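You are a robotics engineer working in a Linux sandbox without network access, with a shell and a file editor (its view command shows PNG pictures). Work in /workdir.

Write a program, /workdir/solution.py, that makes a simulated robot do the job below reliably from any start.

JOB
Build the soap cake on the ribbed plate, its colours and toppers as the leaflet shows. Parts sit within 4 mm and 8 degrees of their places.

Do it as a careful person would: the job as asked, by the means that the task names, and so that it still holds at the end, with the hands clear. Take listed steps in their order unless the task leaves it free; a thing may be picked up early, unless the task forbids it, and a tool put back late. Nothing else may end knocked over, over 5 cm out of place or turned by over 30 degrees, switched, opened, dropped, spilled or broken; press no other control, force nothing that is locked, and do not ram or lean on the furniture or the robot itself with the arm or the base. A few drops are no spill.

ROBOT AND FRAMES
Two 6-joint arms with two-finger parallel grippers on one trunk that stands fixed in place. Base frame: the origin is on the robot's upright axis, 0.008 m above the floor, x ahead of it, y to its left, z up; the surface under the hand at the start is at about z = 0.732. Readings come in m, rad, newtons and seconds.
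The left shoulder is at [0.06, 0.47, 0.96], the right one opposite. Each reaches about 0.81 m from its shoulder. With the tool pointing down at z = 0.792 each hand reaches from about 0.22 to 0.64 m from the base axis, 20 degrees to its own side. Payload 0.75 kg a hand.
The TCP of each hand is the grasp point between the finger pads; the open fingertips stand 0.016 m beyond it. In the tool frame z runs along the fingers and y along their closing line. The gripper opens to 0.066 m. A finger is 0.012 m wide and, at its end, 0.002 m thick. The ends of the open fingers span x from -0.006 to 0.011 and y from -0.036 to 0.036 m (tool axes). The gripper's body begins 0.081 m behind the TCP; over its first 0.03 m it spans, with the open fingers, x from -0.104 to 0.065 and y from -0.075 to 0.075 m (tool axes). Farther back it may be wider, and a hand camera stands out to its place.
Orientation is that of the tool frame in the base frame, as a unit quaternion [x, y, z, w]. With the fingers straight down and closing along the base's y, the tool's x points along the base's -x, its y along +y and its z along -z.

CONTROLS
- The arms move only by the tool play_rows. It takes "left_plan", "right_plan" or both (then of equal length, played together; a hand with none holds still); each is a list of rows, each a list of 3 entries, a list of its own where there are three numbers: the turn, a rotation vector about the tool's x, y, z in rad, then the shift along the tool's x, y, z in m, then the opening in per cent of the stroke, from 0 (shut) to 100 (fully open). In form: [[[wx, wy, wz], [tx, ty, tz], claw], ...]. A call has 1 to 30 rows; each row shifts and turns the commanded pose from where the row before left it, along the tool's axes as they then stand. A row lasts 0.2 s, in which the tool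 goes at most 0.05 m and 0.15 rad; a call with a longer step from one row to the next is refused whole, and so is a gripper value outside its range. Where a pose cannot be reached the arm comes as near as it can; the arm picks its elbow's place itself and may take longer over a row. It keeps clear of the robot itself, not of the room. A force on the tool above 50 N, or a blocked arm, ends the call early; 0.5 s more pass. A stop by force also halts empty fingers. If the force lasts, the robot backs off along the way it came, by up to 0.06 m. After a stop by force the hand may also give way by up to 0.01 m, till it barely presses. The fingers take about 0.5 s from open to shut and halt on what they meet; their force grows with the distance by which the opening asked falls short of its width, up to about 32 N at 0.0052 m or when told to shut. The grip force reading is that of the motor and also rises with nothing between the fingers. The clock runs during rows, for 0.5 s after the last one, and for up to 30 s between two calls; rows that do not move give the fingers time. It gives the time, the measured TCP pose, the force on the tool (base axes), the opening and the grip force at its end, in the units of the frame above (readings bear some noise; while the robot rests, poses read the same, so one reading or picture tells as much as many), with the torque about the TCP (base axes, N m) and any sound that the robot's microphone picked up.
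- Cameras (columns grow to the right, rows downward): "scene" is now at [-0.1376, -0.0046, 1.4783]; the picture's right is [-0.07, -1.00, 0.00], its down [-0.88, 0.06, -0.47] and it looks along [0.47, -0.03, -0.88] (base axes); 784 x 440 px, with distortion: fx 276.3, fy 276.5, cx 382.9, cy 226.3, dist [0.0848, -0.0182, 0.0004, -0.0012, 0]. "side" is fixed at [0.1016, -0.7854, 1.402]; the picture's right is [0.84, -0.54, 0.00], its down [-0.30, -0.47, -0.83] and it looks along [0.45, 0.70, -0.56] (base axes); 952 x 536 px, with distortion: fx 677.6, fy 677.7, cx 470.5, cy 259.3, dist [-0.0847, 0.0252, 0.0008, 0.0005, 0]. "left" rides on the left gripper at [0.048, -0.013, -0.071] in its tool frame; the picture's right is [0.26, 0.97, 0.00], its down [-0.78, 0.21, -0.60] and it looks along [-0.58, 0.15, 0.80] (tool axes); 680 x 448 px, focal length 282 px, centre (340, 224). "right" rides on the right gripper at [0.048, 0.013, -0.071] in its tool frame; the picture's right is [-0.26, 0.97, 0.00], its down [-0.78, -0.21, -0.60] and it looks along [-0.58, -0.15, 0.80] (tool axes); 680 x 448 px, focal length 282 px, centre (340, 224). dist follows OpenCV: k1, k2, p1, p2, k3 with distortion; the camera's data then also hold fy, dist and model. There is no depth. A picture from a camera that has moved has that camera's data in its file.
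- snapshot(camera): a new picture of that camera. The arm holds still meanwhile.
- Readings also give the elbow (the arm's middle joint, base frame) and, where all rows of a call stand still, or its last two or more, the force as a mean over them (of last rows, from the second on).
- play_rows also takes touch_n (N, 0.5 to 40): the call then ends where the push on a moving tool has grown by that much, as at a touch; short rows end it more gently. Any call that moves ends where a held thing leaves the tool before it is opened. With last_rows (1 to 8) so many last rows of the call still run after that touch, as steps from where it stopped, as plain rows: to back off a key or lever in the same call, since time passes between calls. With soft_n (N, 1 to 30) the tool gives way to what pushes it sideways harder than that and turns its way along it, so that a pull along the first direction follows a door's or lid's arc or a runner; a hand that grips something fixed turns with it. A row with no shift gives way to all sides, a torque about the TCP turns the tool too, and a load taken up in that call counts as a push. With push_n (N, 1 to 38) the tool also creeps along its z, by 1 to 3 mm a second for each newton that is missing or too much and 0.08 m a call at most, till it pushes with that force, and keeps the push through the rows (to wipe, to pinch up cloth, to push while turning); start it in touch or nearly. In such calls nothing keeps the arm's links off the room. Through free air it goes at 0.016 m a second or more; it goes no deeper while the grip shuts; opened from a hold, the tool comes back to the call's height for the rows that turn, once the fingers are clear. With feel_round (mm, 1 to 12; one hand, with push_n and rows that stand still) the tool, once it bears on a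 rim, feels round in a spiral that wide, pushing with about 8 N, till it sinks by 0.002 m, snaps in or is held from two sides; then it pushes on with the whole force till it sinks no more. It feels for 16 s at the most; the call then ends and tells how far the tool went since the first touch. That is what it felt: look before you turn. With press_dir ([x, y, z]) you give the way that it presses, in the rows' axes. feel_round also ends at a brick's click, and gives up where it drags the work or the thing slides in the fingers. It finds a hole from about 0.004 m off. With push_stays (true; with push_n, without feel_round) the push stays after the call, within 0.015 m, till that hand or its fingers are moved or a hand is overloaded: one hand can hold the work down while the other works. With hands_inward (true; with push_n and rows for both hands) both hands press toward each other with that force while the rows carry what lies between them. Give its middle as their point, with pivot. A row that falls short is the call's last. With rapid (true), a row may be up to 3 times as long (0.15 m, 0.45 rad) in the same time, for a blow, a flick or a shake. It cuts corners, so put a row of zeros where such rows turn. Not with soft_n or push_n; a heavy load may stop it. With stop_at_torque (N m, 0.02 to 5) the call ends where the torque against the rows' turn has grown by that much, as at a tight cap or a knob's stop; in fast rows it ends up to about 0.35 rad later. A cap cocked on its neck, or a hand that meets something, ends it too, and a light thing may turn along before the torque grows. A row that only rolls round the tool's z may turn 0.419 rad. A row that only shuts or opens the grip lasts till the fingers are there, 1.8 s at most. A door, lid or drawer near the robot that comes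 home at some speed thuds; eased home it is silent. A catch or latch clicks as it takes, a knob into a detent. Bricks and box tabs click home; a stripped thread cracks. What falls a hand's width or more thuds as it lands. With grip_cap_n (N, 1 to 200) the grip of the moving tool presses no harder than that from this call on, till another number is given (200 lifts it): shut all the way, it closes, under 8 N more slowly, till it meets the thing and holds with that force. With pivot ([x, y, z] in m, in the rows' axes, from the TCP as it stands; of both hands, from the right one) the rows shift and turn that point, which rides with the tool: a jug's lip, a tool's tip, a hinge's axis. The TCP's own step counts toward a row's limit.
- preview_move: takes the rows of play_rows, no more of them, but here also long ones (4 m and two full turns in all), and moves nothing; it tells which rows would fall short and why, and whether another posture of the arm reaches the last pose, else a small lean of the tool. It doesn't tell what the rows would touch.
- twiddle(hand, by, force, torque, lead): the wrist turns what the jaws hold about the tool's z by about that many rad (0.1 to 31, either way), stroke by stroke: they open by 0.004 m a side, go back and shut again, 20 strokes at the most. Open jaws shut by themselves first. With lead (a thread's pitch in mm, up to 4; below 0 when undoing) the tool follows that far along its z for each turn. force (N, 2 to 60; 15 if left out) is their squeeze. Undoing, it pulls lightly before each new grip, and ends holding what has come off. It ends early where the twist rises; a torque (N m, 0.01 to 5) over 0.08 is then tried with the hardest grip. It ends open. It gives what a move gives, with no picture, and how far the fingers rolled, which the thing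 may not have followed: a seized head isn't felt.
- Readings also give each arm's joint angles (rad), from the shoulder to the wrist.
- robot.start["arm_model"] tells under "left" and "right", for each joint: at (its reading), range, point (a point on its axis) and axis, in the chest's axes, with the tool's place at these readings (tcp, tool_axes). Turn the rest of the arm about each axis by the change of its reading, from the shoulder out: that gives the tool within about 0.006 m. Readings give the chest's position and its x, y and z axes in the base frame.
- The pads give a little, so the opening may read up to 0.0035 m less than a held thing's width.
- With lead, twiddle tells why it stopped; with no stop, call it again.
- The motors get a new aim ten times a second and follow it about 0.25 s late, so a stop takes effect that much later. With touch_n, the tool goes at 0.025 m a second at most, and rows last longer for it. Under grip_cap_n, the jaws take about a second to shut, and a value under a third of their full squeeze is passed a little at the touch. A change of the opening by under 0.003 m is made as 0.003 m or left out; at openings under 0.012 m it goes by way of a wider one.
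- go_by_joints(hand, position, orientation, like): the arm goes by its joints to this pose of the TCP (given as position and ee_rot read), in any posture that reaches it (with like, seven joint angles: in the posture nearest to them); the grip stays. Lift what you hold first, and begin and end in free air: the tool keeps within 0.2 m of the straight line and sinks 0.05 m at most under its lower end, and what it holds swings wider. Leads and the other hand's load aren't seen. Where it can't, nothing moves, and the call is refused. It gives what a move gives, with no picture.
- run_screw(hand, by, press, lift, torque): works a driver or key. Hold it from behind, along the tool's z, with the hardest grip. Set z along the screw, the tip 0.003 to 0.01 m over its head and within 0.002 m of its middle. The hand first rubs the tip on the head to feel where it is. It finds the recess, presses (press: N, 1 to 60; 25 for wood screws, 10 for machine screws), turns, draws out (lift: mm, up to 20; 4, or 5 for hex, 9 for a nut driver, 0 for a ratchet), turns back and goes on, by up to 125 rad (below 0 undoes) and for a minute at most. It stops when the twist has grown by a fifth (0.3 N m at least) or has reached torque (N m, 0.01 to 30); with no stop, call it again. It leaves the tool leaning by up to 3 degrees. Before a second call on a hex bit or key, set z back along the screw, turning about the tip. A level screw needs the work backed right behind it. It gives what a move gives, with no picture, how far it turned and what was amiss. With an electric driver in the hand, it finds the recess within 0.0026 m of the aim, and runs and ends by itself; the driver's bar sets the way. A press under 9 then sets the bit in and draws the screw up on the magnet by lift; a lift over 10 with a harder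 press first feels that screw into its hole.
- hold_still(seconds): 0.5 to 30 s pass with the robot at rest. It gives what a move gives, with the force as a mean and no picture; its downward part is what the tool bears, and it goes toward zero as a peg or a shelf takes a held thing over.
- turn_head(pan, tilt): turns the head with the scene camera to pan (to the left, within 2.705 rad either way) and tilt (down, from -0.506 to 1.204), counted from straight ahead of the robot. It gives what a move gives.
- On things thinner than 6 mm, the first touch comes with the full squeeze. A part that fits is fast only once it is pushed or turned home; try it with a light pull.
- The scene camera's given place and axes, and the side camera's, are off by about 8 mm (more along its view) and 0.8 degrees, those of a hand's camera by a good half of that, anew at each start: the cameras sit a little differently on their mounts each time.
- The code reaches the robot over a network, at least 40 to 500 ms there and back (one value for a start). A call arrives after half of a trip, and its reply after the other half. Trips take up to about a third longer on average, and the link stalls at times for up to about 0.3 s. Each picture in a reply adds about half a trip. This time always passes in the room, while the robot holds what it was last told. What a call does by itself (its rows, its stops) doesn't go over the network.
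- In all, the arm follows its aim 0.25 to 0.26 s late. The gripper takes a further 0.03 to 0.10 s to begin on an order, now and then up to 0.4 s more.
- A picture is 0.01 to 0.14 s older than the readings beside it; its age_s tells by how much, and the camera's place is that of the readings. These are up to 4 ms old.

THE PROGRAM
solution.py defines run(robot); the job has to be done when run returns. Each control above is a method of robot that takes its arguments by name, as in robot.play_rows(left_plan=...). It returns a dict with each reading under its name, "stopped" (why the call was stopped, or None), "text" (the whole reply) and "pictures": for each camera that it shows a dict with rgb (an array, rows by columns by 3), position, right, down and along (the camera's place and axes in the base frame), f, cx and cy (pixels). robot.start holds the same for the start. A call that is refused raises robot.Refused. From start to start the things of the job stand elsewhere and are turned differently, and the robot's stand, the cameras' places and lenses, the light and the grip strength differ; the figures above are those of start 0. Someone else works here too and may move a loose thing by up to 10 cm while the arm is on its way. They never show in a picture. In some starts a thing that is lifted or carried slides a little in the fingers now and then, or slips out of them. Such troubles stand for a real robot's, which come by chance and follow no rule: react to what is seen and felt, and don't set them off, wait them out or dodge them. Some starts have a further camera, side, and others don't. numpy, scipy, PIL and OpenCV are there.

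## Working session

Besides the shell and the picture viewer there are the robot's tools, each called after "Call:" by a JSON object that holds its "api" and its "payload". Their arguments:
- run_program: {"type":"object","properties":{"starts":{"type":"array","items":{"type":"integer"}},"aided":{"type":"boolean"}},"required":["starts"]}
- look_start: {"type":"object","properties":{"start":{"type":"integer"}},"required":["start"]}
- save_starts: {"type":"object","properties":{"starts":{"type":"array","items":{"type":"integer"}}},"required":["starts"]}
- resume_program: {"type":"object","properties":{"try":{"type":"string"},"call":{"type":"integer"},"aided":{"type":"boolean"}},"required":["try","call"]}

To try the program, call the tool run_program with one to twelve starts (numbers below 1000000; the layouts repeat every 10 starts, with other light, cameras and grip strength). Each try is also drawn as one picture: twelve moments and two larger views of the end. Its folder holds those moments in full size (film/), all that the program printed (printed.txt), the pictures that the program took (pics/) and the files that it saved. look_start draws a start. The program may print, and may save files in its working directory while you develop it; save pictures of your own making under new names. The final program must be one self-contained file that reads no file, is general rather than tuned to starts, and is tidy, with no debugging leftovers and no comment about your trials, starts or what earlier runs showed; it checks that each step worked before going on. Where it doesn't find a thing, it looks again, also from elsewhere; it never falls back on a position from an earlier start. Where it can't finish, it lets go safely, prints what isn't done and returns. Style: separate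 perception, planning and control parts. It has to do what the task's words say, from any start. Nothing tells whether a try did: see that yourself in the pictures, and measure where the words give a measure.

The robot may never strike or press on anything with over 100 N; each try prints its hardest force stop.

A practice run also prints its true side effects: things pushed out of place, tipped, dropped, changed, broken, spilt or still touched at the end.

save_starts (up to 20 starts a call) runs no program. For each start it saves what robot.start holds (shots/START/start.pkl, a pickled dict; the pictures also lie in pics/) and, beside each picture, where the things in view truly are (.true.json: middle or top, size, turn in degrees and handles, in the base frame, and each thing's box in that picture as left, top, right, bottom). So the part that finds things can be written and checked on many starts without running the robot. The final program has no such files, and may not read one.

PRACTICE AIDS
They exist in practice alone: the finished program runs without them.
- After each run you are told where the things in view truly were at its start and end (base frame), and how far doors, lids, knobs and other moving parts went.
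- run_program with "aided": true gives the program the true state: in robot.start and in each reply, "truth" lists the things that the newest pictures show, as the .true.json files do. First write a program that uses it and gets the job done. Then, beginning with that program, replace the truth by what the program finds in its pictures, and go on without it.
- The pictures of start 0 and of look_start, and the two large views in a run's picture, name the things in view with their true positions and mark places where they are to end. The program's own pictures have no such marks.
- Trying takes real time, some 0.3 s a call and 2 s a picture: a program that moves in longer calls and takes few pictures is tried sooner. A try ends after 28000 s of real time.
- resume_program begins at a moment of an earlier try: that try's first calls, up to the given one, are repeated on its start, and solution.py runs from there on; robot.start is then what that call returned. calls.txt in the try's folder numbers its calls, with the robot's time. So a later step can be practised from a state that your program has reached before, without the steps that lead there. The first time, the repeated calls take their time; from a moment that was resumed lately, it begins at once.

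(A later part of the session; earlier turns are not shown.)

```bash
cd /workdir && cat src/80_job.py
```

```text
# =============================================================================
# The job
# =============================================================================

TRIES_PER_PLACE = 24


class Job:
    """Goes through the leaflet's steps, always starting from what the cameras have shown."""

    def __init__(self, robot):
        self.world = World()
        self.body = Body(robot, self.world)
        self.scout = Scout(self.body)
        self.handler = Handler(self.body, self.scout)
        self.steps = []
        self.errands = []       # where to try to bring the held part, before it is put aside
        self.examined = None    # the blocked part, once a close look has made sure how it lies
        self.rescues = Counter()

    def open_places(self):
        """The unfilled places of the first step that is not finished."""
        for step in self.steps:
            places = [place for place in step if place not in self.world.built]
            if places:
                return places
        return []

    def fetch(self, places):
        """Take a part for one of the places, or do what brings that nearer."""
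        world, kind = self.world, places[0].kind
        if not world.parts(kind):
            self.scout.search(kind)
        part, place = pair_up(self.body.models, world, world.parts(kind), places)[0]
        try:
            self.errands = [place, place]
            self.handler.take(part, place)
        except Blocked:
            part = min(world.parts(kind), key=lambda other: length(other.centre - part.centre))
            self.errands, examined, self.examined = [], self.examined, None
            if part is examined:
                self.handler.make_way(part, place)
            else:
                self.examined = self.scout.examine(part, [self.scout.close_up(part)])

    def rescue(self, part):
        """Take a part early, to put it where it stays within reach."""
        self.rescues[part.kind] += 1
        self.errands = []
        if part.seen_from > 0.3:
            self.scout.examine(part, [self.scout.close_up(part)])
        else:
            self.handler.take(part, None)

    def advance(self):
        world, places = self.world, self.open_places()
        if world.unsure:
            self.scout.inspect()
        elif world.held:
            place = self.errands.pop() if self.errands else None
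            self.handler.deliver(place if place in places else None)
        else:
            for part in parts_to_rescue(self.body.models, world, self.steps):
                if self.rescues[part.kind] < 5:
                    return self.rescue(part)
            self.fetch(places)

    def recover(self):
        """After trouble, take stock anew; a part that has slipped out may be in its place."""
        self.handler.get_clear()
        self.scout.survey()
        places = self.open_places()
        if places and not self.world.held:
            on_table = [part for part in self.world.parts(places[0].kind) if not self.world.on_cake(part)]
            if len(on_table) < len(places):
                self.world.unsure.update(places)

    def build(self):
        """Fill all places; it is done when a last inspection has found every part in its own."""
        world, tries, troubled, inspected = self.world, Counter(), False, False
        while self.open_places() or world.unsure or not inspected:
            if not (self.open_places() or inspected):
                world.unsure = set(world.built)
            inspected = not self.open_places()
            tries[len(world.built)] += not world.held or troubled
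            if tries[len(world.built)] > TRIES_PER_PLACE:
                raise Trouble("there is no headway after many tries")
            try:
                if troubled:
                    self.recover()
                self.advance()
                troubled = False
            except (Trouble, self.body.robot.Refused) as trouble:
                print(f"Looking again: {trouble}.")
                troubled = True

    def wind_up(self):
        """Leave with empty hands, clear of the work."""
        for _ in range(4):
            with suppress(Trouble, self.body.robot.Refused):
                self.handler.get_clear()
                if self.world.held:
                    self.handler.deliver(None)
                return self.body.park()

    def run(self):
        try:
            for arm in self.body.arms.values():
                arm.get_in_step()
            self.scout.get_bearings()
            self.steps = self.scout.read_leaflet()
            self.build()
            print("The cake is built.")
        except (Trouble, self.body.robot.Refused) as trouble:
            undone = [str(place) for step in self.steps for place in step
                      if place not in self.world.built or place in self.world.unsure]
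            print(f"Stopping: {trouble}. Not done: {', '.join(undone) or 'the whole cake'}.")
        self.wind_up()


def run(robot):
    Job(robot).run()
```

```bash
cd /workdir && cat src/70_scouting.py
```

```text
# =============================================================================
# Control: looking round
# =============================================================================

GAZES = [(0.0, 0.85), (0.15, 0.95), (-0.15, 0.75), (0.0, 1.05), (0.3, 0.8), (-0.3, 0.9)]


class Scout:
    """Moves the cameras to find out what the job needs to know."""

    def __init__(self, body):
        self.body, self.world = body, body.world
        self.rng = np.random.default_rng(0)

    def get_bearings(self):
        """Find plate and leaflet, calibrate the arms on the plate, and take stock of the table."""
        for gaze in GAZES:
            if self.find_landmarks(self.body.overview(*gaze)) and self.calibrate_cameras(gaze):
                return
        raise Trouble("the plate and the leaflet were not found")

    def find_landmarks(self, view):
        world = self.world
        world.leaflet = find_leaflet(view, world.level)
        if not (world.leaflet and world.find_cake(view, height_doubt=25)):
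            return False
        world.rescale(stand_on(world.plate, view.eye, world.level))
        return True

    def sight_plate_all_round(self, arm):
        plate, postures, views = self.world.plate, [], []
        for q in varied_viewpoints(arm.model, self.world, 10, self.rng):
            views.append(self.body.look_from(arm.side, q))
            postures.append(arm.q)
        arm.light = measure_light(views, plate.centre, 0.13)
        for q, view in zip(postures, views):
            view.balance(arm.light)
            yield sight_plate(arm.model, q, view, plate)

    def calibrate_cameras(self, gaze):
        """Tells whether it worked; it does not if the plate was moved meanwhile."""
        body, world = self.body, self.world
        rough, sightings = world.plate.pose, []
        for arm in body.arms.values():
            own = list(filter(None, self.sight_plate_all_round(arm)))
            if len(own) < 7:
                return False
            sightings += own
        view = body.overview(*gaze)
        if not world.find_cake(view) or length((world.plate.pose - rough)[:2, 3]) > 5 * MM:
            return False
        pose = calibrate(body.models, sightings, rough)[0]
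        sightings += filter(None, [sight_fingers(each.model, each.q, each.view) for each in sightings[::3]])
        pose, factor, misfits = calibrate(body.models, sightings, pose)
        error = aim_error(view, world.plate.pose[:3, 3], pose[:3, 3], factor)
        body.head_error, view.pose = body.head_error @ error, view.pose @ error
        world.rescale(factor)
        world.plate.pose, world.level = pose, pose[2, 3]
        world.leaflet, world.loose = find_leaflet(view, world.level), []
        world.table = view.on_level(table_outline(view), world.level)
        world.review(view)
        return world.leaflet and np.percentile(misfits, 75) < 6

    def read_leaflet(self):
        """The steps of the leaflet, each as the places that it fills; two readings must agree."""
        world, readings = self.world, []
        reader = LeafletReader(world.leaflet)
        for _ in range(30):
            with suppress(Trouble):
                view = self.look_at(reader.targets(), 0.42, leans=(15, 60))
                reader.read(view, world.others(world.leaflet))
            if not reader.unread:
                steps, reader = reader.steps(), LeafletReader(world.leaflet)
                if steps and steps in readings:
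                    return steps
                readings.append(steps)
        raise Trouble("the leaflet could not be read")

    def survey(self):
        """A new look at the whole table, after something was not as expected."""
        world, before = self.world, self.world.plate.pose
        for gaze in GAZES:
            view = self.body.overview(*gaze)
            if world.find_cake(view):
                change = untwist(inv(before) @ world.plate.pose)
                if length(change[3:5]) < 5 * MM and abs(change[2]) < 5 * DEG:
                    world.move_cake(before)     # the hands' cameras have measured it more finely
                world.review(view)
                return view
        raise Trouble("the plate is not to be seen")

    def look_at(self, points, within, **wishes):
        """A hand's picture that shows as many of some points as can be."""
        viewpoint = best_viewpoint(self.body.models, self.world, points, within, self.rng, **wishes)
        if not viewpoint:
            raise Trouble("no hand can look there")
        return self.body.look_from(*viewpoint)

    def close_up(self, part, earlier=None):
        top = part.corners[part.corners[:, 2].argmax()] + 3 * MM * Z
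        return self.look_at(top[None], 0.24, leans=(0, 60), earlier=earlier)

    def examine(self, part, views):
        """The part as the last of some views shows it; a toppled one gets a look from its side, too."""
        part = self.world.find_again(views, part)
        if part.toppled and len(views) == 1:
            with suppress(Trouble):
                views.append(self.close_up(part, earlier=views[0]))
                self.world.orient(views, part)
        return part

    def inspect(self):
        """Look at the unsure places till it is clear of each whether it is well filled."""
        world, verdicts = self.world, Counter()
        while world.unsure:
            places = sorted(world.unsure, key=lambda place: (place.name in HEADS, str(place)))
            tops = [carry(world.seat(place), np.array([0.02, 0, world.shapes[place.name].height + MM]))
                    for place in places]
            view = self.look_at(np.array(tops), 0.25)
            if not world.track_cake(view):
                raise Trouble("the cake is not where it was")
            for place in filter(world.unsure.__contains__, places):
                verdicts[place, world.judge(view, place)] += 1
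                if verdicts[place, None] > 6:
                    world.unsure.discard(place)
                if verdicts[place, False] > world.credit(place):
                    world.vacate(place)
                    world.review(view)

    def search(self, kind):
        """Look for a part with the head, then with the hands, first where the head cannot see."""
        world, overview = self.world, self.survey()
        spots = world.table_spots(0.025, inset=-0.06) + 0.015 * Z
        spots = spots[(PLATFORM.distance(spots) > 0.01) & (world.leaflet.distance(spots) > 0)]
        weights = np.where(overview.shows(spots, world.things, 12 * MM), 1.0, 3.0)
        for _ in range(16):
            if world.parts(kind):
                return
            view = self.look_at(spots, 0.33, weights=weights)
            world.review(view)
            weights[view.shows(spots, world.things, 0) & (length(spots - view.eye) < 0.33)] *= 0.1
        if not world.parts(kind):
            world.refuted.clear()
            raise Trouble("no {} {} is to be found".format(*kind))
```

```bash
cd /workdir && cat src/75_handling.py src/60_control.py
```

```text
# =============================================================================
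# Control: taking parts and putting them in place
# =============================================================================

EMPTY_GRIP = 4 * MM     # shut fingers that are nearer than this hold nothing


class Handler:
    """Takes and places parts, and checks each move with the hand's camera."""

    def __init__(self, body, scout):
        self.body, self.world, self.scout = body, body.world, scout
        self.shunned = []       # postures in which something has gone wrong

    @contextmanager
    def trying(self, stand):
        try:
            yield self.body.arms[stand.side]
        except Trouble:
            self.shunned.append((stand.side, stand.q))
            raise

    def transfer(self, part, place, in_hand=None):
        seat = release_pose(place, self.world) if place else None
        return Transfer(self.body.models, self.world, part, seat, self.shunned, in_hand)

    def hover(self, arm, tool, near):
        self.body.travel(arm, arm.model.solve(tool, near))
        return arm.look()

    def take(self, part, place):
        """Take a part so that it can go on to its place; with no place, just to move it away."""
        world, views = self.world, []
        for attempt in range(4):
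            stand = self.transfer(part, place).take()
            if stand is None:
                raise Blocked(f"no hand can take the {part.shape.name} as it would have to")
            with self.trying(stand) as arm:
                arm.opening, expected = opening_for(stand.grasp.width, taking=True), part.pose
                posture = lookout(arm.model, world, stand, part, arm.opening)
                view = self.body.look_from(arm.side, posture)
                views.append(view)
                part = self.scout.examine(part, views)
                tool = least_move(part.shape, expected, part.pose) @ stand.tool
                change = untwist(shift(-PAD) @ inv(stand.tool) @ tool @ shift(PAD)) / (1 + attempt)
                if (view is views[-1] and length(change[:3]) < 8 * DEG and length(change[3:]) < 6 * MM
                        and spare_room(tool[None], arm.opening, world.others(part), world.level) > -3 * MM):
                    self.close_in(arm, part, tool, views[-3:] if part.shape.name in HEADS else [view])
                    return self.lift(arm, part, stand.grasp.width)
        raise Trouble(f"the {part.shape.name} seems to lie differently at each look")

    def close_in(self, arm, part, tool, views):
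        """Bring the open fingers round a part, looking at it again on the way."""
        above = (part.corners[:, 2].max() + 5 * MM - carry(tool, PAD)[2]) / unit(Z - tool[:3, 2])[2]
        for distance in (above, 0):
            arm.align(backed(tool, distance), PAD, 2 * MM, tries=3)
            views.append(arm.look())
            before = part.pose
            if distance and part.shape.name in HEADS:
                self.world.orient(views, part)
                if before[:3, 2] @ part.pose[:3, 2] < np.cos(20 * DEG):
                    raise Trouble(f"the {part.shape.name} lies otherwise than it seemed")
            if not fit(views[-3:], [part], self.world.things, rest_doubt(part, self.world.level, 3)).good:
                raise Trouble(f"the {part.shape.name} is no longer where it was")
            tool = least_move(part.shape, before, part.pose) @ tool
        if length(arm.align(tool, PAD, 1.0 * MM)) > 4.5 * MM:
            raise Trouble(f"the fingers do not get round the {part.shape.name}")

    def lift(self, arm, part, width):
        arm.grip()
        if abs(arm.width + 2 * MM - width) > 6 * MM:
            raise Trouble(f"the fingers did not close on the {part.shape.name} as planned")
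        arm.load, arm.in_hand = part, centred(part.shape, inv(arm.tool) @ part.pose)
        self.world.forget(part)
        self.world.held = [part]
        arm.rise(0.055)
        self.check_load(arm, arm.look())

    def check_load(self, arm, view):
        """Measure how the part sits in the fingers; a white one may not show against white."""
        felt = arm.load.colour == "white" and arm.width > EMPTY_GRIP
        if not (find_in_hand(view, arm.load, arm.tool, self.world.things) or felt):
            raise Trouble(f"the {arm.load.shape.name} is not in the fingers as it was")
        arm.in_hand = inv(arm.tool) @ arm.load.pose

    def deliver(self, place):
        """Bring the held part to its place, or to a spot from which it can be taken better."""
        arm = next(arm for arm in self.body.arms.values() if arm.load)
        stand, final = self.transfer(arm.load, place, arm.in_hand).put(arm.side)
        if stand is None:
            stand, final = self.transfer(arm.load, None, arm.in_hand).put(arm.side)
        if stand is None:
            raise Trouble(f"there is no room to set the {arm.load.shape.name} down")
        with self.trying(stand):
            if final:
                self.insert(arm, stand, place)
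            else:
                self.set_down(arm, stand)

    def let_go(self, arm):
        self.world.held = []
        arm.release()
        arm.glide(backed(arm.tool, 0.06))
        return arm.look()

    def set_down(self, arm, stand):
        part, world = arm.load, self.world
        pose = stand.tool @ inv(stand.grasp.pose)

        def over_table(height):
            tool = holding(part.shape, pose, arm.in_hand, stand.tool)
            lowest = carry(tool @ arm.in_hand, part.shape.corners)[:, 2].min()
            return shift((world.level + height - lowest) * Z) @ tool

        view = self.hover(arm, backed(over_table(0), 0.07), stand.q)
        with suppress(Trouble):
            self.check_load(arm, view)
        world.review(view)
        if spare_room(over_table(2 * MM)[None], opening_for(arm.width, taking=False), world.others(part),
                      world.level - 3 * MM, carry(arm.in_hand, part.shape.corners)) < -MM:
            raise Trouble("the spot is not free")
        arm.align(over_table(0.05), PAD, 3 * MM)
        arm.align(over_table(5 * MM), PAD, 1.5 * MM)
        arm.glide(over_table(-2 * MM), free=False)
        if part.toppled:        # in a loose grip it swings till it rests on both its ends
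            arm.squeeze(2)
            arm.glide(over_table(-4 * MM), free=False)
        view = self.let_go(arm)
        part.pose, part.seen_from = at_rest(part.shape, part.pose, world.level), np.inf
        world.loose.append(part)
        world.review(view)

    def check_socket(self, arm, view, place):
        self.check_load(arm, view)
        if not self.world.track_cake(view):
            raise Trouble("the cake is not where it was")
        if place.name in HEADS and self.world.judge(view, self.world.below(place)) is False:
            self.world.unsure.add(self.world.below(place))
            raise Trouble(f"{self.world.below(place)} does not seem to sit right")

    def insert(self, arm, stand, place):
        part, world = arm.load, self.world
        lip = socket_depth(place, world)
        slant = tipped(part.shape, (inv(world.seat(place)) @ stand.tool @ inv(stand.grasp.pose))[:3, 2])

        def over_seat(height):
            """The tool's pose, and the point of its frame that has to be right."""
            pose = entering(place, world, slant, height)
            return holding(part.shape, pose, arm.in_hand, stand.tool), arm.in_hand[:3, 3]

        top = max(thing.corners[:, 2].max() for thing in world.cake)
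        clear = max(top - world.seat(place)[2, 3], lip) + 12 * MM
        world.level_cake()
        self.check_socket(arm, self.hover(arm, backed(over_seat(clear)[0], 0.02), stand.q), place)
        arm.align(*over_seat(clear), 1.5 * MM)
        for radius in (1.2, 1.6, 2.4, 1.2, 2.8):
            eye_over_lip = (over_seat(0)[0] @ arm.model.mount - world.seat(place))[2, 3]
            arm.align(*over_seat(lip + max(5 * MM, 25 * MM - eye_over_lip)), 1.5 * MM)
            view = arm.look()
            self.check_load(arm, view)
            if world.track_cake(view) and place.name in HEADS:
                world.judge(view, world.below(place))
            if length(arm.align(*over_seat(lip + 3 * MM), 0.8 * MM)) > 12 * MM:
                break
            self.work_in(arm, over_seat, lip, radius * MM)
            arm.glide(*over_seat(3 * MM if place.name in HEADS else -MM), free=False)
            if self.height_over_seat(arm, place) - slant[2, 3] < min(lip - 2.5 * MM, 10 * MM):
                return self.leave_in(arm, place)
            arm.glide(*over_seat(lip + 3 * MM))
        raise Trouble(f"{place} does not go in")

    def height_over_seat(self, arm, place):
        """The greater of what the hand's pose and the sight of the half hidden part tell."""
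        view = arm.look()
        self.world.track_cake(view)
        seen = replace(arm.load)
        find_in_hand(view, seen, arm.tool, self.world.others(arm.load))
        return max(arm.load.pose[2, 3], seen.pose[2, 3]) - self.world.seat(place)[2, 3]

    def work_in(self, arm, over_seat, lip, radius):
        """Lower the part past the socket's lip in small circles, so that it finds its way in."""
        upper, point = over_seat(lip + 1.5 * MM)
        ends = [arm.model.solve(tool, arm.q, point) for tool in (upper, over_seat(lip - 3 * MM)[0])]
        share = np.linspace(0, 1, 21)
        circles = np.tile(ring(7), (3, 1)) * radius * np.minimum(1, 4 * (1 - share))[:, None]
        nimble = np.array([1, 0, 0.3, 1, 1, 0])
        rates = np.linalg.pinv(arm.model.jacobian(arm.q, point)[3:] * nimble, 0.05) * nimble[:, None]
        arm.follow(np.linspace(*ends, len(share)) + circles @ rates.T, free=False)

    def leave_in(self, arm, place):
        """Let the part go; its place stays unsure till a picture has shown it well filled."""
        world = self.world
        world.built[place] = replace(arm.load, pose=world.seat(place), seen_from=np.inf)
        world.unsure.add(place)
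        view = self.let_go(arm)
        if world.track_cake(view):
            world.judge(view, place)

    def make_way(self, part, place):
        """Put aside what blocks a part; failing that, push the part, or draw the plate nearer."""
        world, models = self.world, self.body.models
        blockers = parts_in_the_way(models, world, part, place)
        for thing in blockers:
            with suppress(Blocked):
                return self.take(thing, None)
        if blockers or np.isfinite(self.transfer(part, place).finish).any():
            thing = [*blockers, part][0]
            thing.seen_from = np.inf
            self.shove([thing], list(strokes_on_part(models, world, thing)))
        else:
            self.shove(world.cake, list(strokes_on_plate(models, world, place)))
        raise Trouble(f"the {part.shape.name} could not be brought to its place as things lay")

    def shove(self, moved, strokes):
        plan = strokes and best_shove(self.body.models, self.world, moved, strokes)
        if plan:
            side, q, start, end = plan
            arm = self.body.arms[side]
            arm.opening = 0
            self.body.travel(arm, arm.model.solve(backed(start, 0.07), q))
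            arm.align(backed(start, 0.015), PAD, 1.5 * MM)
            arm.align(start, PAD, 1.0 * MM, tries=3)
            arm.glide(end, free=False)

    def get_clear(self):
        """After trouble: open empty hands, and take them up from the work."""
        for arm in self.body.arms.values():
            if arm.load:
                arm.play([arm.command])
            if arm.load and arm.width < EMPTY_GRIP:
                arm.load, self.world.held = None, []
            if not arm.load and arm.opening == 0 and arm.width > 1.5 * MM:
                arm.release()
            height = carry(arm.tool, PAD)[2] - self.world.level
            if height < 0.13:
                arm.rise(0.14 - height)


# =============================================================================
# Control: moving the arms and the head
# =============================================================================

class Lag:
    """Learns how far beyond its goal each joint has to be commanded.

    That is the sum of a drifting offset, a share of the joint's load, and its friction.
    """
    NOISE = np.array([1.7, 3.5, 3, 3, 3, 3]) * 1e-3

    def __init__(self):
        self.terms = np.transpose([[0, -7, 0, 0, 0, 0], [0, -2, -2, 0, 0, 0],
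                                   [1.5, 15, 5, 1, 1, 1]]) * 1e-3
        spread = np.transpose([[4, 6, 5, 4, 4, 4], [0, 1, 1.5, 0, 0, 0], [1, 4, 3, 1, 1, 1]]) * 1e-3
        self.doubt = spread[:, :, None] ** 2 * np.eye(3)

    def predict(self, torque, way):
        return self.terms[:, 0] + self.terms[:, 1] * torque + self.terms[:, 2] * way

    def learn(self, torque, way, lag, travelled):
        self.doubt[:, 0, 0] += 0.0007 ** 2 + 0.003 ** 2 * travelled
        causes = np.column_stack([np.ones(6), torque, way])
        spread = np.einsum("jab,jb->ja", self.doubt, causes)
        gain = spread * ((np.abs(way) == 1) / ((spread * causes).sum(1) + self.NOISE ** 2))[:, None]
        self.terms += gain * (lag - self.predict(torque, way)).clip(-0.02, 0.02)[:, None]
        self.doubt -= gain[:, :, None] * spread[:, None]


class Arm:
    """One arm. Its poses are true ones; it works out what the motors have to be told."""

    def __init__(self, robot, side):
        self.robot, self.side = robot, side
        self.model, self.lag = ArmModel(side, robot.start), Lag()
        self.light = None                   # how its camera sees colours
        self.load = self.in_hand = None     # the held part, and its pose in the tool frame
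        self.opening = STROKE
        self.read(robot.start)
        self.command, self.in_step, self.parked = self.q, False, False

    def read(self, reply):
        position, quaternion, joints, self.width = (
            reply[f"{self.side}_{name}"] for name in ("position", "ee_rot", "joint angles", "grip_width"))
        pose = shift(position)
        pose[:3, :3] = Rotation.from_quat(quaternion).as_matrix()
        self.update(self.model.sharpen(np.delete(joints, 2) * self.model.signs, pose, 2e-3, 3e-4))

    def update(self, q):
        self.q, self.tool = q, self.model.tool(q)
        if self.load:
            self.load.pose = self.tool @ self.in_hand

    def look(self):
        picture = self.robot.snapshot(camera=self.side)["pictures"][self.side]
        self.update(self.model.sharpen(self.q, camera_pose(picture) @ inv(self.model.mount), 3e-4, 1e-4))
        fingers = Thing(fingers_shape(self.width), "white", self.tool)
        return View(picture, self.model.camera(self.q), self.light, fingers)

    def play(self, commands, **options):
        rows, claw = [], float(np.clip(100 * self.opening / STROKE, 0, 100))
        for command in np.clip(commands, JOINT_MIN, JOINT_MAX):
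            stride = length((self.model.nominal(command) - self.model.nominal(self.command))[:3, 3])
            count = int(max(stride / 0.035, np.abs(command - self.command).sum() / 0.145)) + 2
            poses = np.array([self.model.nominal(q) for q in np.linspace(self.command, command, count)])
            steps = [untwist(step).tolist() for step in inv(poses[:-1]) @ poses[1:]]
            rows += [[step[:3], step[3:], claw] for step in steps]
            self.command = command
        rows += [[[0] * 3, [0] * 3, claw]] * 3      # time for the arm to come to rest
        self.parked = False
        for first in range(0, len(rows), 30):
            reply = self.robot.play_rows(**{f"{self.side}_plan": rows[first:first + 30]}, **options)
            self.read(reply)
            if reply["stopped"]:
                self.command = self.q + self.lag.predict(self.model.gravity(self.q), 0)
                self.in_step = False
                raise Trouble(f"the {self.side} arm was stopped: {reply['stopped']}")

    def get_in_step(self):
        """Rows are relative, so the commanded pose has to be set anew once it is in doubt."""
        pose = self.model.nominal(self.command)
        with suppress(self.robot.Refused):
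            reply = self.robot.go_by_joints(
                hand=self.side, position=pose[:3, 3].tolist(),
                orientation=Rotation.from_matrix(pose[:3, :3]).as_quat().tolist(),
                like=np.insert(self.command * self.model.signs, 2, 0).tolist())
            self.read(reply)
            self.in_step = not reply["stopped"]

    def follow(self, path, free=True):
        """Go through some postures; `free` tells that the hand touches nothing at the end."""
        start, way, commands = self.q, np.zeros(6), []
        for before, q in zip([start, *path], path):
            way, torque = np.clip(way + (q - before) / 0.001, -1, 1), self.model.gravity(q)
            commands.append(q + self.lag.predict(torque, way))
        self.play(commands)
        if free:
            self.lag.learn(torque, way, self.command - self.q, length(self.q - start))
            self.in_step &= np.abs(self.q - path[-1]).max() < 0.03

    def line_to(self, tool, point=PAD):
        """Postures that take a point of the tool along a straight line."""
        spin = untwist(inv(self.tool) @ tool) * [1, 1, 1, 0, 0, 0]
        way = carry(tool, point) - carry(self.tool, point)
        path = [self.q]
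        for share in np.linspace(0, 1, int(length(way) / (8 * MM) + length(spin) / 0.1) + 2)[1:]:
            pose = shift(share * way) @ self.tool @ about(point, twist(share * spin))
            path.append(self.model.solve(pose, path[-1], point))
        return path[1:]

    def glide(self, tool, point=PAD, free=True):
        self.follow(self.line_to(tool, point), free)

    def align(self, tool, point, tolerance, tries=5):
        """Glide, and correct till the point is in place; gives what it still misses by."""
        for _ in range(tries):
            self.glide(tool, point)
            miss = carry(self.tool, point) - carry(tool, point)
            if length(miss * [1, 1, 0.4]) < tolerance:
                break
        return miss

    def rise(self, height):
        self.glide(shift(height * Z) @ self.tool)

    def squeeze(self, force):
        self.play([self.command], grip_cap_n=force)

    def grip(self):
        """Shut the fingers gently, then firmly."""
        self.opening = 0
        self.squeeze(6)
        self.squeeze(20)

    def release(self):
        self.load, self.opening = None, opening_for(self.width, taking=False)
        self.play([self.command])


class Body:
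    """Both arms and the head. One arm works at a time, and the other waits aside."""

    def __init__(self, robot, world):
        self.robot, self.world = robot, world
        self.arms = {side: Arm(robot, side) for side in ("left", "right")}
        self.models = [arm.model for arm in self.arms.values()]
        self.head_error = np.eye(4)

    def move(self, arm, q):
        load = carry(arm.in_hand, arm.load.shape.corners) if arm.load else ()
        arm.follow(route(arm.model, arm.q, q, max(arm.width, arm.opening),
                         self.world.others(arm.load), self.world.level, load))
        if not arm.in_step:
            arm.get_in_step()

    def park(self, but=None):
        for arm in self.arms.values():
            if arm is not but and not arm.parked:
                spot = [0.27, 0.62 * arm.model.outward, self.world.level + 0.18]
                self.move(arm, arm.model.postures(tool_pose(spot, 0, 0)))
                arm.parked = True

    def travel(self, arm, q):
        self.park(but=arm)
        self.move(arm, q)

    def look_from(self, side, q):
        self.travel(self.arms[side], q)
        return self.arms[side].look()

    def overview(self, pan=0.0, tilt=0.85):
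        """The head camera's view of the table, with both arms out of the way."""
        self.park()
        self.robot.turn_head(pan=pan, tilt=tilt)
        picture = self.robot.snapshot(camera="scene")["pictures"]["scene"]
        view = View(picture, camera_pose(picture) @ self.head_error)
        view.balance(measure_light([view], self.world.plate.centre, 0.26))
        return view
```

```bash
cd /workdir && cat src/40_survey.py
```

```text
# =============================================================================
# Perception: what lies where
# =============================================================================

PARTS = {"pink": ["wedge", "rose"], "purple": ["wedge"], "yellow": ["wedge"], "green": ["wedge"],
         "brown": ["core"], "red": ["berry"], "white": ["swirl"]}
RACKS = ["rack of 4", "rack of 5"]
KINDS = {"wood": RACKS, **PARTS}
WORK_AREA = np.array([[0.12, -0.9], [1.05, 0.9]])
WORK_MIDDLE = np.array([0.48, 0, 0.735])    # roughly; the true level is measured


def blobs(mask, least=6):
    """Patches of a mask, the largest first, each as its pixels."""
    count, index, stats, _ = cv2.connectedComponentsWithStats(mask.astype(np.uint8))
    for number in sorted(range(1, count), key=lambda n: -stats[n, 4]):
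        left, top, width, height, area = stats[number]
        if area >= least:
            patch = index[top:top + height, left:left + width] == number
            yield np.argwhere(patch)[:, ::-1] + [left, top]


def table_outline(view):
    table = cv2.morphologyEx(view.labels["table"].astype(np.uint8), cv2.MORPH_OPEN, None)
    return cv2.convexHull(next(blobs(table), np.zeros((1, 2))).astype(np.int32))[:, 0]


def covered_table(view):
    """Where something stands before the table, within the table's outline."""
    within = cv2.fillConvexPoly(np.zeros(view.size[::-1], np.uint8), table_outline(view), 1)
    return cv2.erode(within, None, iterations=3) > view.labels["table"]


def move_to_pixel(thing, view, pixel):
    thing.pose = shift(view.on_level(pixel, thing.centre[2]) - thing.centre) @ thing.pose


def stand_on(thing, eye, level):
    """Give a thing of unknown size the size at which it stands on the table; returns the factor."""
    factor = (eye[2] - level) / (eye[2] - thing.pose[2, 3])
    thing.shape = thing.shape.scaled(factor)
    thing.pose = shift((thing.pose[:3, 3] - eye) * (factor - 1)) @ thing.pose
    return factor


def find_leaflet(view, level):
    """The leaflet, from the largest notch in the table's outline."""
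    white = cv2.morphologyEx(view.labels["white"].astype(np.uint8), cv2.MORPH_CLOSE, None)
    sheets = cv2.morphologyEx(white * covered_table(view), cv2.MORPH_OPEN, None)
    for pixels in islice(blobs(sheets, 300), 3):
        def border(axis, pick, keep):
            at = np.unique(pixels[:, axis])[keep]
            return siegelslopes([pick(pixels[pixels[:, axis] == a, 1 - axis]) for a in at], at)

        slope, start = border(0, max, slice(5, -5))
        sides = border(1, min, slice(1, -3)), border(1, max, slice(1, -3))
        ends = [np.linalg.solve([[-slope, 1], [1, -lean]], [start, at]) for lean, at in sides]
        left, right = view.on_level(np.add(ends, [[-0.5, 0.5], [0.5, 0.5]]), level)
        if 0.28 < length(left - right) < 0.65:
            pose = shift((left + right) / 2) @ turn(2, heading(left - right) - np.pi / 2)
            leaflet = Thing(leaflet_shape(length(left - right)), "white", pose)
            if fit([view], [leaflet], [], doubt(0.2, 1, 5, 1), 5).count > 40:
                return leaflet
    return None


def rest_doubt(thing, level, height):
    """How far off the pose of a part at rest may be."""
    perched = thing.corners[:, 2].min() > level + 4 * MM
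    return doubt(8 if perched or thing.toppled else 0.3, 12, 5, 4 if perched else height)


def find_in_hand(view, part, tool, others):
    """Fit a held part, which may have slid or swung between the fingers; tells if it is there."""
    axes = np.kron(np.eye(2), tool[:3, :3])
    prior = axes @ np.diag([1.5 * DEG, 3 * DEG, 2 * DEG, 1 * MM, 1 * MM, 1 * MM]) ** 2 @ axes.T
    across, guesses = unit(np.cross(tool[:3, 1], part.pose[:3, 2])), []
    cants, swing_odds = ((0, -12, 12, -24, 24), 0.75) if part.shape.name in HEADS else ((0,), 0.9)
    for drop, angle, cant in product((0, 5, 11), (0, -15, 15, -35, 35), cants):
        swung = twist(np.r_[(angle * tool[:3, 1] + cant * across) * DEG, 0, 0, 0])
        guesses.append((about(carry(tool, PAD), swung) @ shift(-drop * MM * Z),
                        0.9 ** np.count_nonzero([drop, cant]) * (swing_odds if angle else 1)))
    return best_fit([view], [part], others, guesses, prior, 9)


class World:
    """All that is known of the table."""

    def __init__(self):
        self.scale, self.level = 1.0, WORK_MIDDLE[2]
        self.shapes = kit_shapes(self.scale)
        self.plate = Thing(self.shapes["plate"], "white", shift(WORK_MIDDLE))
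        self.leaflet = None
        self.table = None       # corners of the part of the table top that the head sees
        self.loose = []         # parts that are not yet in their places, and the racks
        self.held = []          # the part in a hand, if there is one
        self.built = {}         # the part in each filled place
        self.unsure = set()     # places that need a look to tell whether they are well filled
        self.refuted = []       # parts that a close look has shown not to be there

    def rescale(self, factor):
        self.scale *= factor
        self.shapes = kit_shapes(self.scale)
        self.plate.shape = self.shapes["plate"]

    @property
    def cake(self):
        return [self.plate, *self.built.values()]

    @property
    def things(self):
        return [*self.cake, *self.loose, *self.held] + ([self.leaflet] if self.leaflet else [])

    def table_spots(self, spacing, inset=0.05):
        """A grid of points on the table top."""
        spots = np.array(list(product(*(np.arange(*span, spacing) for span in WORK_AREA.T),
                                      [self.level])))
        edges = ConvexHull(self.table[:, :2]).equations
        return spots[(spots[:, :2] @ edges[:, :2].T + edges[:, 2]).max(1) < -inset]

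    def others(self, thing):
        return [other for other in self.things if other is not thing]

    def parts(self, kind):
        return [thing for thing in self.loose if thing.kind == kind]

    def on_cake(self, part):
        return length((part.centre - self.plate.centre)[:2]) < self.plate.shape.radius

    def forget(self, thing):
        self.loose = [other for other in self.loose if other is not thing]

    def below(self, place):
        """The place of the part that carries a topper."""
        return next(other for other in self.built if other.slot == place.slot and other.name not in HEADS)

    def seat(self, place):
        """The pose of a part that sits in its place."""
        size = self.scale * MM
        if place.name in HEADS:
            carrier = self.built[self.below(place)]
            return carrier.pose @ shift((carrier.shape.height - PEG["height"] * size) * Z)
        floor = self.plate.pose @ shift(PLATE["floor"] * size * Z)
        if place.name == "wedge":
            return floor @ turn(2, place.slot * np.pi / 4) @ shift(WEDGE["hole_at"] * size * X)
        return floor

    def vacate(self, place):
        """Count a place as not filled, and so the topper's place above it."""
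        for other in [*self.built, *self.unsure]:
            if other == place or other.slot == place.slot and other.name in HEADS:
                self.built.pop(other, None)
                self.unsure.discard(other)

    def move_cake(self, plate_pose):
        move = plate_pose @ inv(self.plate.pose)
        for thing in self.cake:
            thing.pose = move @ thing.pose

    def level_cake(self):
        self.move_cake(at_rest(self.plate.shape, self.plate.pose, self.level))

    def fit_cake(self, view, guesses, prior, reach, **limits):
        before, firm = self.plate.pose, [thing for thing in self.cake if thing.shape.name not in HEADS]
        found = best_fit([view], firm, self.things, guesses, prior, reach, **limits)
        for topper in set(self.cake) - set(firm):
            topper.pose = self.plate.pose @ inv(before) @ topper.pose
        return found

    def track_cake(self, view):
        """Measure the cake in a close look; tells whether it is about where it was."""
        guesses = [(np.eye(4), 1)] + [(shift(5 * MM * way), 0.95) for way in ring(6)]
        return self.fit_cake(view, guesses, doubt(0.3, 1.5, 2, 2), 9)

    def find_cake(self, view, height_doubt=3):
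        """Look for the plate, with what stands on it, anywhere in a picture."""
        before, evidence = self.plate.pose, plate_evidence(view, self.plate)
        for part in self.built.values():
            evidence[view.labels[part.colour]] = 1
        evidence[(evidence > 0) & ~covered_table(view) | view.mask([self.leaflet])] = 0
        whole = Shape("cake", [Solid(carry(inv(before), thing.corners)) for thing in self.cake], [])
        probe = Thing(whole, "white", before)
        for reach in (250, 20):
            move_to_pixel(probe, view, slide(view, probe, evidence, reach)[0])
        guesses = [(probe.pose @ turn(2, yaw) @ inv(before), 0.95 + 0.05 * np.cos(yaw))
                   for yaw in np.arange(0, 360 if self.built else 45, 11.25) * DEG]
        found = self.fit_cake(view, guesses, doubt(0.5, 8, 15, height_doubt), 7, enough=0.35, plenty=1)
        if not self.built:
            yaw = heading(self.plate.pose[:, 0])
            self.move_cake(self.plate.pose @ turn(2, wrap(yaw, np.pi / 4) - yaw))
        return found

    def judge(self, view, place):
        """Whether a close look shows a place well filled; None if it shows too little of it."""
        seat = self.seat(place)
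        part = Thing(self.shapes[place.name], place.colour, seat, length(seat[:3, 3] - view.eye))
        others = [thing for thing in self.things
                  if thing.kind != place.kind or length(thing.centre - part.centre) > 0.02]
        result = fit([view], [part], others, doubt(1.5, 3, 2, 1.5), 8)
        top = seat @ shift(part.shape.height * Z)
        miss = untwist(inv(top) @ least_move(part.shape, seat, part.pose) @ top)
        if result.shown < 22:
            return None
        if not (result.good and length(miss[3:]) < 4 * MM and length(miss[:3]) < 7 * DEG):
            return False
        part.pose = seat
        fit([view], [part], others, doubt(0.3, 2, 1.5, 0.3), 8)
        self.loose = [thing for thing in self.loose if thing in others]
        self.built[place] = part
        self.unsure.discard(place)
        return True

    def credit(self, place):
        """How many looks may speak against a place before it no longer counts as filled."""
        if place not in self.built:
            return 0
        return 2 if np.isinf(self.built[place].seen_from) else 5

    def grounds(self, view, pixel, above):
        """Heights of the surfaces on which a thing seen at this pixel could stand."""
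        spot = view.on_level(pixel, self.level + above)
        inside = (spot[:2] > WORK_AREA[0]).all() and (spot[:2] < WORK_AREA[1]).all()
        levels = [self.level] if inside and view.shows(spot[None], self.things, -MM)[0] else []
        for thing in self.things:
            if thing is not self.leaflet and thing.shape.name not in HEADS:
                top = thing.corners[:, 2].max()
                spot = view.on_level(pixel, top + above)
                if (thing.distance(spot - (above + 2 * MM) * Z) < 3 * MM
                        and view.shows(spot[None], self.things, -MM)[0]
                        and all(abs(top - level) > 4 * MM for level in levels)):
                    levels.append(top)
        return levels

    def recognise(self, view, colour, pixels, evidence):
        """The thing that explains a patch of colour best, if any does."""
        middle, guesses, breadth = pixels.mean(0), [], 3 if len(pixels) > 1500 else 1
        for name in KINDS[colour]:
            shape = self.shapes[name]
            for level in self.grounds(view, middle, shape.height * 0.45):
                spot = view.on_level(middle, level + shape.height * 0.45)
                zoom = view.f / ((spot - view.eye) @ view.pose[:3, 2])
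                if not 0.4 < len(pixels) / (shape.radius * shape.height * zoom ** 2) < 15:
                    continue
                reach = np.ptp(pixels, axis=0).max() / 2 + 3
                for face, poses in enumerate(shape.rests(36 if name in RACKS else 18)):
                    things = [Thing(shape, colour, shift([*spot[:2], level]) @ pose) for pose in poses]
                    slid = [(*slide(view, thing, evidence, reach), face, thing) for thing in things]
                    guesses += sorted(slid, key=lambda guess: -guess[1])[:(1 if face else 3) * breadth]
        enough = max([0.45] + [score - 0.2 for _, score, _, _ in guesses])
        best, best_worth = None, 0
        for pixel, score, face, thing in guesses:
            if score >= enough:
                move_to_pixel(thing, view, pixel)
                reach = 5 * MM * view.f / length(thing.centre - view.eye)
                if breadth > 1:
                    pixel, score = slide(view, thing, evidence, 2 * reach)
                    move_to_pixel(thing, view, pixel)
                result = self.settle(view, thing, reach)
                worth = result.closeness + score + 0.3 * result.hole + 0.5 * thing.seen_from * (face == 0)
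                worth -= 0.1 * (thing.corners[:, 2].min() > self.level + 5 * MM)
                framed = view.frames(view.project(thing.corners)).mean()
                if result.good and worth > best_worth and framed > (0.9 if thing.shape.name in HEADS else 0.6):
                    best, best_worth = thing, worth
        return best

    def settle(self, view, thing, reach):
        """Fit a thing that lies at rest, letting it tilt only where the picture asks for that."""
        if thing.shape.name in RACKS and not view.fingers:
            result = fit([view], [thing], self.things, doubt(0.3, 5, 20, 20), reach + 4)
            stand_on(thing, view.eye, self.level)
        else:
            result = fit([view], [thing], self.things, rest_doubt(thing, self.level, 1.2), reach + 2)
        thing.seen_from = length(thing.centre - view.eye)
        return result

    def presence(self, view, thing):
        """Share of a thing's place in the picture that has its colour; None if it is hidden."""
        corners = thing.shape.solids[0].corners
        mix = np.random.default_rng(0).dirichlet(np.full(len(corners), 2 / len(corners)), 60)
        points = carry(thing.pose, mix @ corners)
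        points = points[view.shows(points, self.others(thing), 0)]
        column, row = view.project(points).round().astype(int).T
        counts = {colour: label[row, column].sum() for colour, label in view.labels.items()}
        return counts[thing.colour] / sum(counts.values()) if sum(counts.values()) > 40 else None

    def find_again(self, views, part):
        """A part as the last of some close looks shows it; the others settle how a topper lies."""
        self.forget(part)
        self.review(views[-1])
        found = min(self.parts(part.kind), key=lambda thing: length(thing.centre - part.centre), default=None)
        if found and length(found.centre - part.centre) < 0.04:
            if part.shape.name in HEADS:
                self.orient(views, found)
            return found
        if part.colour == "white":      # against other white things, only its outline shows
            found = replace(part, seen_from=length(part.centre - views[-1].eye))
            self.orient(views, found)
            if self.settle(views[-1], found, 3).support > 0.7 and (self.presence(views[-1], found) or 0) > 0.8:
                self.loose.append(found)
                return found
        self.refuted.append(part)
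        raise Trouble(f"the {part.shape.name} is not where it was seen")

    def explained(self, view, known):
        """Where the colour in a picture is that of a known thing, or the white of the room."""
        spots = self.table_spots(0.02, inset=0.01)
        spots = np.vstack([spots, spots - 0.08 * X])
        spots = spots[((spots - view.eye) @ view.pose[:3, 2] > 0.01) & ~PLATFORM.hides(view.eye, spots, 0)]
        room = np.ones(view.size[::-1], np.uint8)
        if len(spots):
            cv2.fillConvexPoly(room, cv2.convexHull(view.project(spots).astype(np.int32)), 0)
        above_bands = [replace(thing, pose=thing.pose @ shift(0.7 * thing.shape.height * Z)
                               @ np.diag([1, 1, 0.3, 1]))
                       for place, thing in self.built.items() if place.name not in HEADS]
        explained = (view.mask(known, grow=1) | (room > 0)) & ~view.mask(above_bands) & view.labels["white"]
        for colour, names in KINDS.items():
            alike = [thing for thing in known if thing.colour == colour and thing.shape.name in names]
            explained |= view.mask(alike, grow=1) & view.labels[colour]
        return explained

    def ground_under(self, thing):
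        """Height of the surface that a thing most likely rests on."""
        lowest = np.r_[thing.centre[:2], thing.corners[:, 2].min()]
        tops = [other.corners[:, 2].max() for other in self.others(thing) if other.distance(lowest) < 0.015]
        return min([self.level, *tops], key=lambda top: abs(top - lowest[2]))

    def orient(self, views, topper):
        """Settle how a topper lies, from its outline in some close looks and from its height."""
        others, ground = self.others(topper), np.r_[topper.centre[:2], self.ground_under(topper)]
        evidence = [np.float32(view.labels[topper.colour] & ~self.explained(view, others))
                    - view.labels["table"] for view in views]

        def worth(guess):
            upright = tilt_of(guess.pose) < DEG
            closeness = fit(views, [guess], others, doubt(0.5 if upright else 12, 12, 5, 2), 10).closeness
            cover = np.mean([slide(view, guess, each, 0, halo=14)[1] for view, each in zip(views, evidence)])
            hovering = abs(guess.corners[:, 2].min() - ground[2])
            return 1.5 * closeness + cover - 12 * hovering + 0.13 * upright

        best = max((replace(topper, pose=shift(ground) @ pose) for pose in np.vstack(topper.shape.rests(16))),
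                   key=worth)
        topper.pose = at_rest(topper.shape, best.pose, ground[2])

    def review(self, view):
        """Check the known things against a picture, and add those that are new in it."""
        doubtful = []
        for thing in self.loose:
            presence, distance = self.presence(view, thing), length(thing.centre - view.eye)
            if presence is None or distance > (0.35 if view.fingers else 2):
                continue
            if presence < 0.25:
                self.forget(thing)
            elif presence < 0.6 or distance < max(thing.seen_from, 0.22):
                kept = replace(thing)
                result = self.settle(view, thing, 5 * MM * view.f / distance)
                if result.support < 0.75 or result.hole < 0.4 or kept.seen_from > 0.4 > distance:
                    self.forget(thing)
                    doubtful.append(thing if result.good else kept)
        self.discover(view)
        self.loose += [thing for thing in doubtful
                       if not any(other.colour == thing.colour and other.distance(thing.centre) < 0.01
                                  for other in self.loose)]

    def discover(self, view):
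        explained = self.explained(view, self.things)
        for colour in PARTS if view.fingers else KINDS:
            fresh = view.labels[colour] & ~explained
            fresh = cv2.morphologyEx(fresh.astype(np.uint8), cv2.MORPH_OPEN, None)
            bridged = cv2.dilate(fresh * np.uint8(colour != "white"), None, iterations=6)
            for pixels in blobs(fresh | (bridged & view.labels["white"]), 9):
                for _ in range(3):
                    pixels = pixels[fresh[pixels[:, 1], pixels[:, 0]] > 0]
                    evidence = fresh.astype(np.float32) - view.labels["table"]
                    thing = len(pixels) >= 9 and self.recognise(view, colour, pixels, evidence)
                    if not thing:
                        break
                    explained |= view.mask([thing], grow=2) & view.labels[colour]
                    fresh[explained] = 0
                    self.add(thing, view)

    def add(self, thing, view):
        """Take in a newly seen thing, unless a closer look has shown otherwise."""
        rivals = [other for other in self.things
                  if min(other.distance(thing.centre), thing.distance(other.centre)) < 3 * MM]
        refuted = any(other.kind == thing.kind and length(other.centre - thing.centre) < 0.012
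                      for other in self.refuted)
        if thing.seen_from > 0.45 and (view.fingers or refuted):
            return
        if all(other in self.loose and other.shape.name not in RACKS
               and other.seen_from > 0.8 * thing.seen_from for other in rivals):
            self.loose = [other for other in self.loose if other not in rivals] + [thing]
```

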